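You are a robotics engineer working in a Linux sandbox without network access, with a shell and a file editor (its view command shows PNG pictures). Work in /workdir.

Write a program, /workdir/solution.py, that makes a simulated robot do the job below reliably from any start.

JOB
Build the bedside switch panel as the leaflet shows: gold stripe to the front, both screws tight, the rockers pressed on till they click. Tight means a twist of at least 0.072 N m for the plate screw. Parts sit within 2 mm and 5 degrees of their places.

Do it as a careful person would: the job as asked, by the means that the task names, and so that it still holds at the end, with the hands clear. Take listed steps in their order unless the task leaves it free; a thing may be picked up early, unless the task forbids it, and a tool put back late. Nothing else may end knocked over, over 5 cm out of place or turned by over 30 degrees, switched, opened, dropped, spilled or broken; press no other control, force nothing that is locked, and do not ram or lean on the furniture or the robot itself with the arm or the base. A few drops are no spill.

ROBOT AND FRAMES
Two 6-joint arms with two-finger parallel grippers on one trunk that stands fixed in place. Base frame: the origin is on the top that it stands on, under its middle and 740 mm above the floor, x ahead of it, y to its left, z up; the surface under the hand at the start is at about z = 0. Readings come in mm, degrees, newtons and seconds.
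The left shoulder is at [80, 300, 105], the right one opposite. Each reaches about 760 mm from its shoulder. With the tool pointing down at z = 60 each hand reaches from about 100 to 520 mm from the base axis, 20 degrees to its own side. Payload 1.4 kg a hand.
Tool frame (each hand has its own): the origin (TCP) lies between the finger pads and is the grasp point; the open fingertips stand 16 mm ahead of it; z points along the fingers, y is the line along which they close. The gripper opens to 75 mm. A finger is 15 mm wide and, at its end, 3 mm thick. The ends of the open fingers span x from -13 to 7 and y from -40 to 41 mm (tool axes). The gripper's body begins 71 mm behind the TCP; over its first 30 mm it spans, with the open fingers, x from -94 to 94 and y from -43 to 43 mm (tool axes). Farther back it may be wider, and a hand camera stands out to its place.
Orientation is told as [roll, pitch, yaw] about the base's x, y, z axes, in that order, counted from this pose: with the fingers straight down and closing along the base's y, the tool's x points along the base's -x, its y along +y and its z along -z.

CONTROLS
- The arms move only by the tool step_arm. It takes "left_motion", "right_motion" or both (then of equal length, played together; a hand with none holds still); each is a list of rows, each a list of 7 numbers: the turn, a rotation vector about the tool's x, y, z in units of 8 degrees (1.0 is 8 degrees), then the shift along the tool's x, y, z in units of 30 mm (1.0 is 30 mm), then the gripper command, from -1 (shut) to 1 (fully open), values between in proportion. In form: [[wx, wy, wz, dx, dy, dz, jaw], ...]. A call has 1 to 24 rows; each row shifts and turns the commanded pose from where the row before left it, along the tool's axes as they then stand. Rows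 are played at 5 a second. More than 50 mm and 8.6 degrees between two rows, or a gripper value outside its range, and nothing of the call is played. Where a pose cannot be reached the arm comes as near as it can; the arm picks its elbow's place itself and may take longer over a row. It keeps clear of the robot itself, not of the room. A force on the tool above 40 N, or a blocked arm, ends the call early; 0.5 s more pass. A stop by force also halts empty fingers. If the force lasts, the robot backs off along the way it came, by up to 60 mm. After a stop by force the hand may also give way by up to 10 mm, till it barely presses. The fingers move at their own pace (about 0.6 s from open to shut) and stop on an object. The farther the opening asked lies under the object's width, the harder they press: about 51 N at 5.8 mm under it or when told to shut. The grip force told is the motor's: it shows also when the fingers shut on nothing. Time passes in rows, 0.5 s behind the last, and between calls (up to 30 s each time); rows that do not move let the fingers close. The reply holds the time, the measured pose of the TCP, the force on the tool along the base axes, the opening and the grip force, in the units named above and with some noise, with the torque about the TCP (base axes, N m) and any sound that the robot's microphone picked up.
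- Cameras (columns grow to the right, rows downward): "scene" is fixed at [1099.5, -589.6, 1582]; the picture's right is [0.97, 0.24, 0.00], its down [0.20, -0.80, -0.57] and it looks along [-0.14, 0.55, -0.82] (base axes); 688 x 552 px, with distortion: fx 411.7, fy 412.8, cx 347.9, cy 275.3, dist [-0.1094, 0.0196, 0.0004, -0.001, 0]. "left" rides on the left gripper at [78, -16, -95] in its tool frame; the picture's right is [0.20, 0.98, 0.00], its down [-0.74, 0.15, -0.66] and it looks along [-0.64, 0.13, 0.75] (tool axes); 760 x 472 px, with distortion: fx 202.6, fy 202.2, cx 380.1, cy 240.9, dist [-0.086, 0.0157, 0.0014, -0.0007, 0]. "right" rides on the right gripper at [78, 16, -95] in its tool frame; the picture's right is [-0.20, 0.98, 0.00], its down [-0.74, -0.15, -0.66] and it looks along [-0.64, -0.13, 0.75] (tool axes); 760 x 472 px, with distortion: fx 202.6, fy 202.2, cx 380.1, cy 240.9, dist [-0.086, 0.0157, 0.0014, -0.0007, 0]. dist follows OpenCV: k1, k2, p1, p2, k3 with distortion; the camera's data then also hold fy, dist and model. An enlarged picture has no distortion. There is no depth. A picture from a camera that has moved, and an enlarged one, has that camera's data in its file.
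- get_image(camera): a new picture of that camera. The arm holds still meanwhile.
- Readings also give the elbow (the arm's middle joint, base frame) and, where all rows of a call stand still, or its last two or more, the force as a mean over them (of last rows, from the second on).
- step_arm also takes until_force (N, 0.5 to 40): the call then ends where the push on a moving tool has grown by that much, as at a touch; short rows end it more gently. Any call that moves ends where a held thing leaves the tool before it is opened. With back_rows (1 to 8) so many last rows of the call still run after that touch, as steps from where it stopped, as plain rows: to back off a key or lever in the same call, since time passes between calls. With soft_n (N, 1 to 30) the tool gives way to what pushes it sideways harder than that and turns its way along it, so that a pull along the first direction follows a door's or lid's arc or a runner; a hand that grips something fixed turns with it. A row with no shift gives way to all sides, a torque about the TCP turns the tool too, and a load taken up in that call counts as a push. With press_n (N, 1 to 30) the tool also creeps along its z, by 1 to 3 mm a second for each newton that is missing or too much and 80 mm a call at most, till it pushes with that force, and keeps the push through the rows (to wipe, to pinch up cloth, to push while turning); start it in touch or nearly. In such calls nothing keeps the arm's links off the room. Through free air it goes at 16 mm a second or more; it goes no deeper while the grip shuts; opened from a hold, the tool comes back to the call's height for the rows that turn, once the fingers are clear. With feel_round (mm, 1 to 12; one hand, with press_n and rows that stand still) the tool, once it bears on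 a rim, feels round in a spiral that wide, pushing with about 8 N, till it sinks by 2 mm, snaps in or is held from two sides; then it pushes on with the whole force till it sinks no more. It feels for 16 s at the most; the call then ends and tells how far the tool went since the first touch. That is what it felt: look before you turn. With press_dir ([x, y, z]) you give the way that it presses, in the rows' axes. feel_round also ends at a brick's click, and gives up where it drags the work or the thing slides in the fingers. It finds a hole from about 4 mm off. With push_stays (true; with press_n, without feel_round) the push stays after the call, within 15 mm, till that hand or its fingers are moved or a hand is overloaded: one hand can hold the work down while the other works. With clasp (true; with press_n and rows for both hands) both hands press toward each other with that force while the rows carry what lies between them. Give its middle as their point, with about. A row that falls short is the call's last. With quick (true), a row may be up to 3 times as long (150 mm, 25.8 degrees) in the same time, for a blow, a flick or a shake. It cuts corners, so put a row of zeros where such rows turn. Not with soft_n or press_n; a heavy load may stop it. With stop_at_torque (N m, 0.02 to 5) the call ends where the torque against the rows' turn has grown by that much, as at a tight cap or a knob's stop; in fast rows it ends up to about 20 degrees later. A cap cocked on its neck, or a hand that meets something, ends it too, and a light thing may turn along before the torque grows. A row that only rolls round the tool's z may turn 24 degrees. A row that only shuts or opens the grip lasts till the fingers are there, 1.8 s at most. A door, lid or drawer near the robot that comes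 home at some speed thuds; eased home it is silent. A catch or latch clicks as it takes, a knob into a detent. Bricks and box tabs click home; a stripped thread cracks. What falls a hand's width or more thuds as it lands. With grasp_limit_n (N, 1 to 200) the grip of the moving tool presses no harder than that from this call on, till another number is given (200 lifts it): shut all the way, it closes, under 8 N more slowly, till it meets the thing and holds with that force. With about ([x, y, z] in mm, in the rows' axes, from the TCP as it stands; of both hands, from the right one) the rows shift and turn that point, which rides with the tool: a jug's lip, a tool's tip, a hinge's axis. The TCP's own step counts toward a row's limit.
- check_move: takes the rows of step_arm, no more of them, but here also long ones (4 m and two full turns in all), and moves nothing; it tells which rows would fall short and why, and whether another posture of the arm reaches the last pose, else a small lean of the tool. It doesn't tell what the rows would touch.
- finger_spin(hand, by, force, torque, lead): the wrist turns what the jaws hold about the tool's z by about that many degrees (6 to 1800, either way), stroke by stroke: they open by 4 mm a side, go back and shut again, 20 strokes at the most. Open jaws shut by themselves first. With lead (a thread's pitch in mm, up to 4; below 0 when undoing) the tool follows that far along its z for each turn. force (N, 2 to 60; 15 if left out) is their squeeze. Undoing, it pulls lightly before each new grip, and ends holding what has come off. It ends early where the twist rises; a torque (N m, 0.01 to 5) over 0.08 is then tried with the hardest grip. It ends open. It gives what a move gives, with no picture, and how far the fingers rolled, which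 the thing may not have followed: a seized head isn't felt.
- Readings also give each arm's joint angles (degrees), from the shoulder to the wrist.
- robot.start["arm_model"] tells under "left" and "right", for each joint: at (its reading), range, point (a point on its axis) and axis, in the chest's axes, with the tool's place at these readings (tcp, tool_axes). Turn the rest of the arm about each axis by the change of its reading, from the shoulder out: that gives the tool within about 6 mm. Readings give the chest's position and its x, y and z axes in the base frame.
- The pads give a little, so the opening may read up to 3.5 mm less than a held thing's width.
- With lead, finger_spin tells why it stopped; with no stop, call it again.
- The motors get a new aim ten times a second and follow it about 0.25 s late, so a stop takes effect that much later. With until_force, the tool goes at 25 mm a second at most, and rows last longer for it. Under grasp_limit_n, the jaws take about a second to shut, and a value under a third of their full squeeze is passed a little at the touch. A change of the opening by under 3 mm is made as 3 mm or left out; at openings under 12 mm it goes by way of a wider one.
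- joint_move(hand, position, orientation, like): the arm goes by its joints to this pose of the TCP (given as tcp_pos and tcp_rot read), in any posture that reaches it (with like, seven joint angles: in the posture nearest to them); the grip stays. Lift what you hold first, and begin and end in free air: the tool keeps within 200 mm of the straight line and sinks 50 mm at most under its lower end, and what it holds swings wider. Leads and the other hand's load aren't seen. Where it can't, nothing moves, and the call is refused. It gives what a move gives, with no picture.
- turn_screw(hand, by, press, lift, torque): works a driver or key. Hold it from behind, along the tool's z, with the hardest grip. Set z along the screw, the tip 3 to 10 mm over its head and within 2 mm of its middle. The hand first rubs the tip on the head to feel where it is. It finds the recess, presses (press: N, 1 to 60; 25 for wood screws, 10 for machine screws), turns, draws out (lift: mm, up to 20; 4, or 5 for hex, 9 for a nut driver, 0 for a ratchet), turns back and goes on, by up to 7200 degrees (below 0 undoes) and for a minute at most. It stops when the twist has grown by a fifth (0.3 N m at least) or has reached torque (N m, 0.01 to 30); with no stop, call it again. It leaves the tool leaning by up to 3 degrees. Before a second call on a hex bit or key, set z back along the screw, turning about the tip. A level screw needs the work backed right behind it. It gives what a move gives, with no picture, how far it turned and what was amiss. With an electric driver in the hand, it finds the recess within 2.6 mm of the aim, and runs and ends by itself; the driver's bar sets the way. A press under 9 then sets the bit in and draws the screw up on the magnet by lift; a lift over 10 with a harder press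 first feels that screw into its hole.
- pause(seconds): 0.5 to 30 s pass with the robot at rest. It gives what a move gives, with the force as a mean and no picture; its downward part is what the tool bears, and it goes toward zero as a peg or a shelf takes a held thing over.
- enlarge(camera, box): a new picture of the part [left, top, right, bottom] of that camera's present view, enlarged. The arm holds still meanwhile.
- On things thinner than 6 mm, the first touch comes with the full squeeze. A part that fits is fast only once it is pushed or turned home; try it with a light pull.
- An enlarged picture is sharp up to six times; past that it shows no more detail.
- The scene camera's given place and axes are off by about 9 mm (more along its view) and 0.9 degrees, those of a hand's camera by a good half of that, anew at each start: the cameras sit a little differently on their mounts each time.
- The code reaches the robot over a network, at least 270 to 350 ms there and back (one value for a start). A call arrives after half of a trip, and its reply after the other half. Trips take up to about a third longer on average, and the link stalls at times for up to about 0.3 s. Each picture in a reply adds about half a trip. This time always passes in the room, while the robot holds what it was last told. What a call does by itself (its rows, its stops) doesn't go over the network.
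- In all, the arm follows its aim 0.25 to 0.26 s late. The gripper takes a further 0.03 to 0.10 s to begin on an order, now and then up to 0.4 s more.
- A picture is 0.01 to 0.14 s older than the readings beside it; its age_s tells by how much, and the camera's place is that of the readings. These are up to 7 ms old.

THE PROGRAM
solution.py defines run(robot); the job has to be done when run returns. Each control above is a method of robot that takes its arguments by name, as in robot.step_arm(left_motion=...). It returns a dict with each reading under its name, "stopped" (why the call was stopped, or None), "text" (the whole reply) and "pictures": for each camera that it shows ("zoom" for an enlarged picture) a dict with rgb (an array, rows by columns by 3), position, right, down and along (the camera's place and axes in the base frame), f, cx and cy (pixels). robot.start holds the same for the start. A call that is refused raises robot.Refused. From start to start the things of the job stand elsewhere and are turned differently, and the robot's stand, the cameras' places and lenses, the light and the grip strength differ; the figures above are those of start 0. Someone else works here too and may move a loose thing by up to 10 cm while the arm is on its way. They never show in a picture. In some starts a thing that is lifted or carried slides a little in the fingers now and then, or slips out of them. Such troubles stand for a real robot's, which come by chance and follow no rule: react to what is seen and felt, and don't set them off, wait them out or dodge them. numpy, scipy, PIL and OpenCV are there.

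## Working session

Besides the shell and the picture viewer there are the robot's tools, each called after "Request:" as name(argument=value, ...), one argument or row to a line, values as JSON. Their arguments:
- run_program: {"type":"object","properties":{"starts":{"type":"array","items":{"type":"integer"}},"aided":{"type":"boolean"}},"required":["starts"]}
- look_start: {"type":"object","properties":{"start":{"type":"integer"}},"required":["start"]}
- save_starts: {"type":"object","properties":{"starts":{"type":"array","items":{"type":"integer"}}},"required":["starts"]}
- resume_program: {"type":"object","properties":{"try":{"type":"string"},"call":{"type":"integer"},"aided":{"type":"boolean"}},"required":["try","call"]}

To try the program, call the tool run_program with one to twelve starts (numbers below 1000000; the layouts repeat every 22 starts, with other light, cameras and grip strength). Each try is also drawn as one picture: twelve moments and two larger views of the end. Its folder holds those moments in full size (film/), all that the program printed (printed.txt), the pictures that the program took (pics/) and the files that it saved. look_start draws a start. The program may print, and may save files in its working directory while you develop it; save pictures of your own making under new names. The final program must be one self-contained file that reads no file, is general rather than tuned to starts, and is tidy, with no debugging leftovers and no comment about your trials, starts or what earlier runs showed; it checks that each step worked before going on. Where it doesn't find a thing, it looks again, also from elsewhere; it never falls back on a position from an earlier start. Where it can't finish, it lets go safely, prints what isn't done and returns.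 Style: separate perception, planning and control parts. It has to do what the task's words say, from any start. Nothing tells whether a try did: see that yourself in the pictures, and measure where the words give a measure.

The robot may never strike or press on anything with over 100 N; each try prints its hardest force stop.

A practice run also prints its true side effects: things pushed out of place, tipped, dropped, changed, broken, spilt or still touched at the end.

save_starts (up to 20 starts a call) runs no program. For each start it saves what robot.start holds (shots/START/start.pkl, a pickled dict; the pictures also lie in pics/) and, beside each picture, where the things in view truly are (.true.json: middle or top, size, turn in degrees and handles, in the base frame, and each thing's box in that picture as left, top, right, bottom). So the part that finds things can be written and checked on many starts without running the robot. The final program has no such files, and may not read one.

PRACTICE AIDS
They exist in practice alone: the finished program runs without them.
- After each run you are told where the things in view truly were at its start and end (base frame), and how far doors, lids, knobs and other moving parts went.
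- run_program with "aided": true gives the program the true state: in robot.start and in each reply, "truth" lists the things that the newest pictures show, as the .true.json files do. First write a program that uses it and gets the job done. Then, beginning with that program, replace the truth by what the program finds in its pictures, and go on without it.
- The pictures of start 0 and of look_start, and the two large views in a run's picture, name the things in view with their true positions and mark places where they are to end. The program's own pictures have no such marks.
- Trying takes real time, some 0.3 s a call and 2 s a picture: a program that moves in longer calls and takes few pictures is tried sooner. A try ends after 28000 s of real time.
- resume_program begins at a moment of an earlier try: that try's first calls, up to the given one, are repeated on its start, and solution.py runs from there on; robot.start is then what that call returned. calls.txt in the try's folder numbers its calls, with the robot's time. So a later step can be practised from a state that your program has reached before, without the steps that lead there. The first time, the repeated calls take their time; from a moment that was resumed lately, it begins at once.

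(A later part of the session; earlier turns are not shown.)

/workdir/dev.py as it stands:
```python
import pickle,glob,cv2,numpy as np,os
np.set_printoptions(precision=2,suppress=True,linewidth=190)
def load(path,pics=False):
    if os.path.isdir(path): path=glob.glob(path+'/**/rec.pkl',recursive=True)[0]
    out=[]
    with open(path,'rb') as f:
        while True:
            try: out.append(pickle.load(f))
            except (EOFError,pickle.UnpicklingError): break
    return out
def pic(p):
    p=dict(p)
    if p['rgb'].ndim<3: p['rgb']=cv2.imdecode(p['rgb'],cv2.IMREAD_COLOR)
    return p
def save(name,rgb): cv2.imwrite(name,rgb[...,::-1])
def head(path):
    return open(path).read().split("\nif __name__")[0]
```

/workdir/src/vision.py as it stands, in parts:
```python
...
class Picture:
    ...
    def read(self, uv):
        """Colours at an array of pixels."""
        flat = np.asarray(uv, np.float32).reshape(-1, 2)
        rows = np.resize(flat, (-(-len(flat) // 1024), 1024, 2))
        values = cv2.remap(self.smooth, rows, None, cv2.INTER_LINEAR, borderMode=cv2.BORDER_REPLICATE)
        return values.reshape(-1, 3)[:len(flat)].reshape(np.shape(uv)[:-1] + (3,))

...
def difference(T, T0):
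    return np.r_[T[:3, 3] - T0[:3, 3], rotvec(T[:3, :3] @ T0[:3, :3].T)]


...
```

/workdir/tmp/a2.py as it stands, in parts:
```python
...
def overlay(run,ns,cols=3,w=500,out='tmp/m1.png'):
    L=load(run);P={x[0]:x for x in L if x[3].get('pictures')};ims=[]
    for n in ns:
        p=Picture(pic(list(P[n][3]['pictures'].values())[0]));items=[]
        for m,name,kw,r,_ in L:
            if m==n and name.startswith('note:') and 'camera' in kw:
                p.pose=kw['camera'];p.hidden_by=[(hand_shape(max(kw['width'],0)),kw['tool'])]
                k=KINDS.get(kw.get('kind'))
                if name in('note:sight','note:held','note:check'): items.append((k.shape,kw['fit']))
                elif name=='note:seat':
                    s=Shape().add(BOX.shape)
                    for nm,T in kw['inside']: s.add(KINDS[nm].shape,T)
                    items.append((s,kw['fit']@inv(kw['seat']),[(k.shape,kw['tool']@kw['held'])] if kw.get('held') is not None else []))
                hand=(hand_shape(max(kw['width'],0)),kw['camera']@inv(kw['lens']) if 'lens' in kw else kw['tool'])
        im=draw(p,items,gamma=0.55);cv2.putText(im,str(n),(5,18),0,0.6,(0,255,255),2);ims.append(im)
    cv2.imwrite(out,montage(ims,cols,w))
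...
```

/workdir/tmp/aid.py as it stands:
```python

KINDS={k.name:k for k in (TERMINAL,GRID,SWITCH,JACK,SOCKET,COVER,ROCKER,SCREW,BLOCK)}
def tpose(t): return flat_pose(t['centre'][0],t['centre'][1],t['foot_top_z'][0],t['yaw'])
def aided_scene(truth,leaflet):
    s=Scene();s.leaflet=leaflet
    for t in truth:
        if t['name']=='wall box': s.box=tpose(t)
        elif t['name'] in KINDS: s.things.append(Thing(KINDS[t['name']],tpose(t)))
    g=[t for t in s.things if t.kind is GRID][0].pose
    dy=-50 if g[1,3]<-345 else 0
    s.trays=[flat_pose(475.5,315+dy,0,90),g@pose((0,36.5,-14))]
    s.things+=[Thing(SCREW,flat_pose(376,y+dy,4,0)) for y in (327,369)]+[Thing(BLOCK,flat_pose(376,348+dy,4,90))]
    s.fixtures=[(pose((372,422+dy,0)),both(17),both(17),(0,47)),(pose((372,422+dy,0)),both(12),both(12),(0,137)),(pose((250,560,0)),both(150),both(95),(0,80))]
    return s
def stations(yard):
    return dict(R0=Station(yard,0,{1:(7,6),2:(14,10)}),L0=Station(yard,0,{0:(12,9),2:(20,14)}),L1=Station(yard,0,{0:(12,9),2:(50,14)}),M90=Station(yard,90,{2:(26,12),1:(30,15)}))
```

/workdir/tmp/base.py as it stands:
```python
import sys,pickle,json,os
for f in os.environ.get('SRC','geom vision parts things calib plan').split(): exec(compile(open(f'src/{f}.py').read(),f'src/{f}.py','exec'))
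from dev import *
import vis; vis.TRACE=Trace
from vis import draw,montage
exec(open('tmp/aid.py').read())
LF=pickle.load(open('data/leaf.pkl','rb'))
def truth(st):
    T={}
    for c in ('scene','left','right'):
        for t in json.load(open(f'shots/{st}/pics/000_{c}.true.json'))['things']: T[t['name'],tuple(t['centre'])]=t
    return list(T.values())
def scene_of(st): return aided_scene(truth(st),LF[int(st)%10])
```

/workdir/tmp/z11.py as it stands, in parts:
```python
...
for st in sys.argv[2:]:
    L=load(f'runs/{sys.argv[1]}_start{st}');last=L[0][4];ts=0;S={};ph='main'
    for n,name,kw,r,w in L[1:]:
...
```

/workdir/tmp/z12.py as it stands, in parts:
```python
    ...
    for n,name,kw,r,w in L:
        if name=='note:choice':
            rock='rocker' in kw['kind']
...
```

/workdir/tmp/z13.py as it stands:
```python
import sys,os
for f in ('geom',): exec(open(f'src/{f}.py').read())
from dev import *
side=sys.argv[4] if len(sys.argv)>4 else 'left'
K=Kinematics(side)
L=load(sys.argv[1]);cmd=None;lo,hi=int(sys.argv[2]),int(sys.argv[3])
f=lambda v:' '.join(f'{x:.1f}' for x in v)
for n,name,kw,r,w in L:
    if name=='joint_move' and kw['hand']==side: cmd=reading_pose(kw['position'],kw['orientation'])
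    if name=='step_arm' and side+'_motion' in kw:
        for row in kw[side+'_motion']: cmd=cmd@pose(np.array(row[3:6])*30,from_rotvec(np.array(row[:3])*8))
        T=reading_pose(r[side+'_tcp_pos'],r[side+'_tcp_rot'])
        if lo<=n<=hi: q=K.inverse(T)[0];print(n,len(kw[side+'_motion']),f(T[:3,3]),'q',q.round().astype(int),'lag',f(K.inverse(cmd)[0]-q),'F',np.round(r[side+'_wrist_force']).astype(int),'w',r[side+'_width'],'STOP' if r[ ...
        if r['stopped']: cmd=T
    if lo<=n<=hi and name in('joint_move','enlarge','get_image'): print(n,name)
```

```bash
cd /workdir && ./py tmp/a1.py runs/028_start4 676 686 sight,held | cut -c1-100; ./py tmp/a1.py runs/028_start4 826 880 sight,held,insert | cut -c1-100;  ./py tmp/a1.py runs/028_start4 926 960 sight,held,insert | cut -c1-100; python3 -c "
import pickle
for st in (0,7):
    s=pickle.load(open(f'shots/{st}/start.pkl','rb'));print([j.get('range') for j in s['arm_model']['left']['joints']] if 'joints' in s['arm_model']['left'] else s['arm_model']['left'])"
```

```text
676 sight switch roc | 1.6 -1.3 -0.3 0.0 -0.0 -0.7 | sup 0.64 208
685 held switch roc | -0.1 0.1 -0.3 -0.0 0.0 -0.0 | sup 0.7 235
827 sight switch roc | 2.7 -0.8 -0.8 -0.0 0.0 -0.5 | sup 0.67 208
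836 held switch roc | -0.3 -0.2 1.0 -0.1 1.2 -0.0 | sup 0.78 234
838 held switch roc | -0.1 -0.1 0.0 0.0 0.0 -0.0 | sup 0.67 164
841 held switch roc | 0.1 0.2 0.2 0.3 2.0 1.0 | sup 0.71 185
842 insert -1 -1.0 -0.5 9.3 > 1.2 -0.4 2.4
850 held switch roc | -0.5 0.0 0.8 0.3 5.0 -0.0 | sup 0.7 179
857 step_arm stopped in row 4 (left hand): the arm was blocked; the commanded pose is now the measur
857 insert -1 -1.2 0.1 8.9 > 0.6 -0.7 4.8
864 held switch roc | -0.4 -0.2 0.5 -0.0 2.9 -1.3 | sup 0.63 180
871 step_arm stopped in row 4 (left hand): the arm was blocked; the commanded pose is now the measur
871 insert -1 -2.5 -0.3 9.9 > 0.2 0.4 6.7
878 held switch roc | 0.9 0.4 2.7 -0.0 0.0 0.0 | sup 0.52 172
879 insert -1 -0.1 0.5 10.1 > 1.8 -0.8 9.9
926 sight switch roc | 3.5 -0.1 -0.4 0.0 -0.0 -0.6 | sup 0.64 216
935 held switch roc | -0.2 -0.2 0.7 -0.0 0.0 -0.0 | sup 0.64 232
937 held switch roc | -0.1 -0.1 0.0 0.0 0.0 -0.0 | sup 0.57 183
946 held switch roc | 0.7 0.1 3.2 -0.2 -3.1 0.8 | sup 0.48 178
947 insert -1 -0.9 0.9 9.9 > 1.4 -2.3 7.5
955 held switch roc | -1.2 -0.0 -1.4 0.6 7.8 -0.5 | sup 0.68 179
{'at': [0.61, 25.05, 0.01, 76.74, 79.01, 89.16, 0.87], 'range': [[-148.0, 173.0], [-88.0, 118.0], [0.0, 0.0], [2.0, 175.0], [-88.0, 88.0], [2.0, 178.0], [-118.0, 118.0]], 'point': [[60.0, 300.0, -40.9], [80.0, 299.8, 0.0], [80.0, 299.8, 0.0], [191.8, 298.6, 239.2], [443.9, 295.9, 247.9], [482.3, 295.5, 173.3], [442.3, 295.4, 138.6]], 'axis': [[0.0, 0.0, -1.0], [0.0107, 0.9999, 0.0], [0.0, 0.0, 0.0], [0.0107, 0.9999, 0.0], [0.0107, 0.9999, 0.0], [0.9998, -0.0107, -0.014], [0.0141, 0.0146, 0.9998]], 'slides': [False, False, False, False, False, False, False], 'tcp': [396.5, 293.3, 8.2], 'tool_axes': [[-0.9999, -0.0045, 0.0142], [-0.0047, 0.9999, -0.0145], [-0.0141, -0.0146, -0.9998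]]}
{'at': [0.55, 25.12, 0.01, 76.76, 78.74, 89.28, 0.98], 'range': [[-148.0, 173.0], [-88.0, 118.0], [0.0, 0.0], [2.0, 175.0], [-88.0, 88.0], [2.0, 178.0], [-118.0, 118.0]], 'point': [[60.0, 300.0, -40.9], [80.0, 299.8, 0.0], [80.0, 299.8, 0.0], [192.1, 298.7, 239.1], [444.2, 296.3, 247.4], [482.9, 295.9, 172.9], [443.0, 295.9, 138.1]], 'axis': [[0.0, 0.0, -1.0], [0.0096, 1.0, 0.0], [0.0, 0.0, 0.0], [0.0096, 1.0, 0.0], [0.0096, 1.0, 0.0], [0.9999, -0.0096, -0.0107], [0.0108, 0.0125, 0.9999]], 'slides': [False, False, False, False, False, False, False], 'tcp': [397.6, 293.9, 7.6], 'tool_axes': [[-0.9999, -0.0075, 0.0109], [-0.0076, 0.9999, -0.0124], [-0.0108, -0.0125, -0.9999]]}
```

```bash
cd /workdir && ./py tmp/a2.py runs/028_start4 4 370 685 694 701 710 836 841 864 878 935 937 946 955
```

```text
(no output)
```

View /workdir/tmp/m1.png

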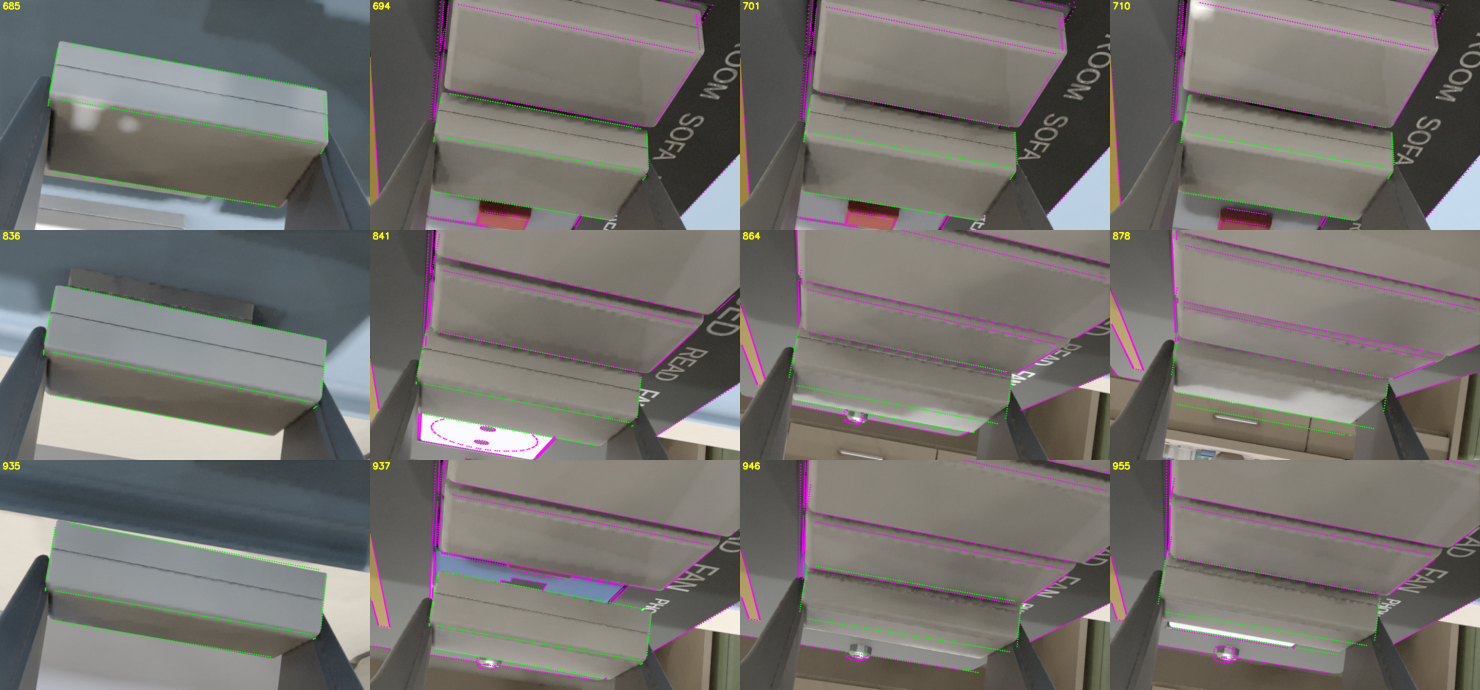

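```bash
cd /workdir
cat > tmp/z16.py <<'EOF'
import sys,os
for f in ('geom','vision'): exec(open(f'src/{f}.py').read())
from dev import *
for st in sys.argv[2:]:
    L=load(f'runs/{sys.argv[1]}_start{st}');s='';big='';first=True;ck=''
    for n,name,kw,r,w in L:
        if name in('note:choice','note:screwpick'):
            k=kw.get('kind','screw');k='r' if 'rocker' in k else k[:2];s+=' '+k+':';first=True
        if name=='note:insert' and k!='r': s+=f"{kw['log'][-1][2]-kw['short']:.0f},"
        if name=='note:held':
            d=difference(kw['fit'],kw['guess'])
            if k!='r' and (np.linalg.norm(d[:3])>2.5 or np.linalg.norm(d[3:])>3.5): big+=f" {n}{k}{'*' if first else ''}({np.linalg.norm(d[:3]):.0f},{np.linalg.norm(d[3:]):.0f})"
            first=False
        if name=='note:check' and kw['kind']!='screw':
            d=difference(kw['fit'],kw['guess']);ck+=f" {k}{d[2]:.0f}/{kw['support']*10:.0f}"
    print(st,s.replace(' r:',''));print('   big',big);print('   ck',ck)
EOF
./py tmp/z16.py 028 0 1 2 3 4 5 7 9; ./py tmp/z13.py runs/028_start5 381 386; ./py tmp/a1.py runs/028_start1 222 231 sight,land,choice; ./py tmp/a1.py runs/028_start7 308 319 sight,land,choice
```

```text
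0  te:4,4,4,6,4,4,3,0, gr:1, sw:-0, sw:-0, sw:-1, sw:-1, sw:-1, te:-1, so:8,-2, co:1, sc:10,10,21,19,20,19,19,19,20,19, sc: sc: sc: sc: sc: sc: sc:
   big  46te*(1,4)
   ck  te0/6 gr-0/7 sw0/6 sw0/6 sw-1/7 sw-1/7 sw-0/7 te-0/8 so-0/8 co0/7 r-0/8 r0/4 r-0/4 r0/4 r0/4
1  te:-1, gr:0, sw:-0, sw:-2, sw:-3, sw: sw:-1, sw:12,13,24,24,0, te:0, so:17,17,17,16,16,16,-0, co:-0, sc:3, sc:4,
   big  59te*(3,0) 343sw(3,4)
   ck  te-3/4 gr-0/8 sw1/6 sw-0/4 sw2/4 sw-1/4 sw-0/3 te-1/4 so-0/5 co-0/7
2  te:3,-1, gr:0, sw:-1, sw:0, sw:-1, sw:-1, sw:-0, te:-0, so:-1, co:0, sc:9,10,9,9,9,9,20,20,19,19, sc: sc: sc: sc: sc: sc: sc:
   big  46te*(4,0)
   ck  te1/5 gr0/7 sw-0/6 sw-0/6 sw-0/7 sw-0/6 sw-1/6 te-0/7 so-1/8 co0/7 r0/8 r0/7 r1/4 r1/4 r1/5
3  te:-0, gr:-0, sw:-1, sw:2, sw:1, sw:1, sw:1, te:15,-0, so:-1, co:0, sc:10,11,10,7, sc:20,20,19,19,20,8,3,
   big 
   ck  te1/5 gr0/8 sw1/6 sw1/6 sw0/7 sw0/6 sw-0/7 te-1/3 so-0/7 co0/7
4  te:0, gr:0, sw:0, sw:1, sw:-0, sw:-1, sw:1, te:-1, so:-1, co:-1, sc:4, sc: sc: sc: sc:
   big 
   ck  te1/6 gr-0/7 sw0/6 sw-0/6 sw-0/7 sw-0/6 sw-1/3 te-1/7 so-1/7 co-0/7 r0/7 r1/5 r0/6 r-0/4 r0/3
5  te:-0, gr:-0, sw:-1, sw:0, sw:1, sw:-0, sw:-1, te:1, so:-1, co:-0, sc:20,20,2, sc:10,10,10,10,20,5,
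   big  351so(4,0)
   ck  te0/6 gr0/8 sw0/6 sw1/3 sw0/6 sw-1/7 sw0/7 te0/4 so-1/8 co-0/7
7  te:1, gr:0, sw:-0, sw:-1, sw: sw:-1, sw: sw:-0, sw: sw:1, te:-1, so:16,0, co:2, sc: sc: sc: sc: sc: sc: sc: sc:
   big 
   ck  te1/5 gr0/7 sw0/5 sw-1/4 sw-1/3 sw-1/6 sw-1/3 te-0/3 so2/4 co1/7 r0/7 r-1/4 r-0/5 r1/5
9  te:-2, gr:-0, sw:-1, sw:-2, sw:-1, sw:-1, sw:0, te:-1, so:16,16,1, co:0, sc:4, sc:4,
   big  98te(4,0)
   ck  te1/6 gr0/7 sw-0/5 sw-1/4 sw0/4 sw-1/4 sw-0/5 te-0/3 so0/4 co-0/7
381 get_image
382 10 351.9 86.3 76.1 q [ 24  -5 132  19  78  83] lag 0.2 -1.2 1.0 -0.9 0.5 -0.9 F [ 3 -1  0] w 0.0 
383 6 351.0 87.3 42.1 q [ 24   0 136  11  77  83] lag -0.4 0.8 0.9 -0.9 -1.0 -0.7 F [ 0 -1  2] w 0.0 
384 11 360.5 76.6 39.9 q [ 26   2 134  11  81  85] lag 7.9 9.7 -12.6 -5.4 1.8 7.9 F [ 0 -1  1] w 0.0 STOP
385 5 354.6 81.1 44.0 q [ 24   0 136   9  77  83] lag -0.0 -1.1 1.0 -0.6 0.2 -0.4 F [ 3 -2  0] w 0.0 
386 6 354.0 80.4 73.3 q [ 24  -4 133  16  77  83] lag 0.5 -0.8 -1.8 1.9 1.7 1.3 F [ 0  1 -2] w 0.0 
226 sight switch mod | 0.3 0.7 0.1 0.1 0.1 0.7 | sup 0.53 429
228 land {'miss': [0.3, 0.8, 1.4]}
230 land {'miss': [0.1, -1.0, 1.0]}
310 sight switch mod | -1.2 1.4 0.4 0.1 -0.0 0.6 | sup 0.52 434
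312 land {'miss': [0.7, 0.9, 9.4]}
314 land {'miss': [0.3, 0.8, 3.4]}
316 land {'miss': [-2.7, -0.1, -9.0]}
318 land {'miss': [1.3, 0.3, 5.7]}
```

```bash
cd /workdir; wc -l src/*.py tmp/aid.py tmp/x0.py tmp/x5.py tmp/x8.py; cat mkx.sh
```

```text
   209 src/arm.py
   148 src/bench.py
   141 src/build.py
   147 src/calib.py
    37 src/devlog.py
   175 src/geom.py
   126 src/parts.py
   109 src/plan.py
   211 src/plan2.py
    82 src/plan3.py
   199 src/screw.py
   146 src/things.py
   335 src/vision.py
    16 tmp/aid.py
    28 tmp/x0.py
    24 tmp/x5.py
    47 tmp/x8.py
  2180 total
#!/bin/bash
cat src/geom.py src/vision.py src/parts.py src/things.py src/calib.py src/plan.py src/plan2.py src/plan3.py src/arm.py src/bench.py src/build.py src/screw.py $(ls src/find.py src/job.py 2>/dev/null) src/devlog.py tmp/aid.py tmp/x0.py "$@" > solution.py; python3 -m pyflakes solution.py 2>/dev/null | head; python3 -c "import solution"
```

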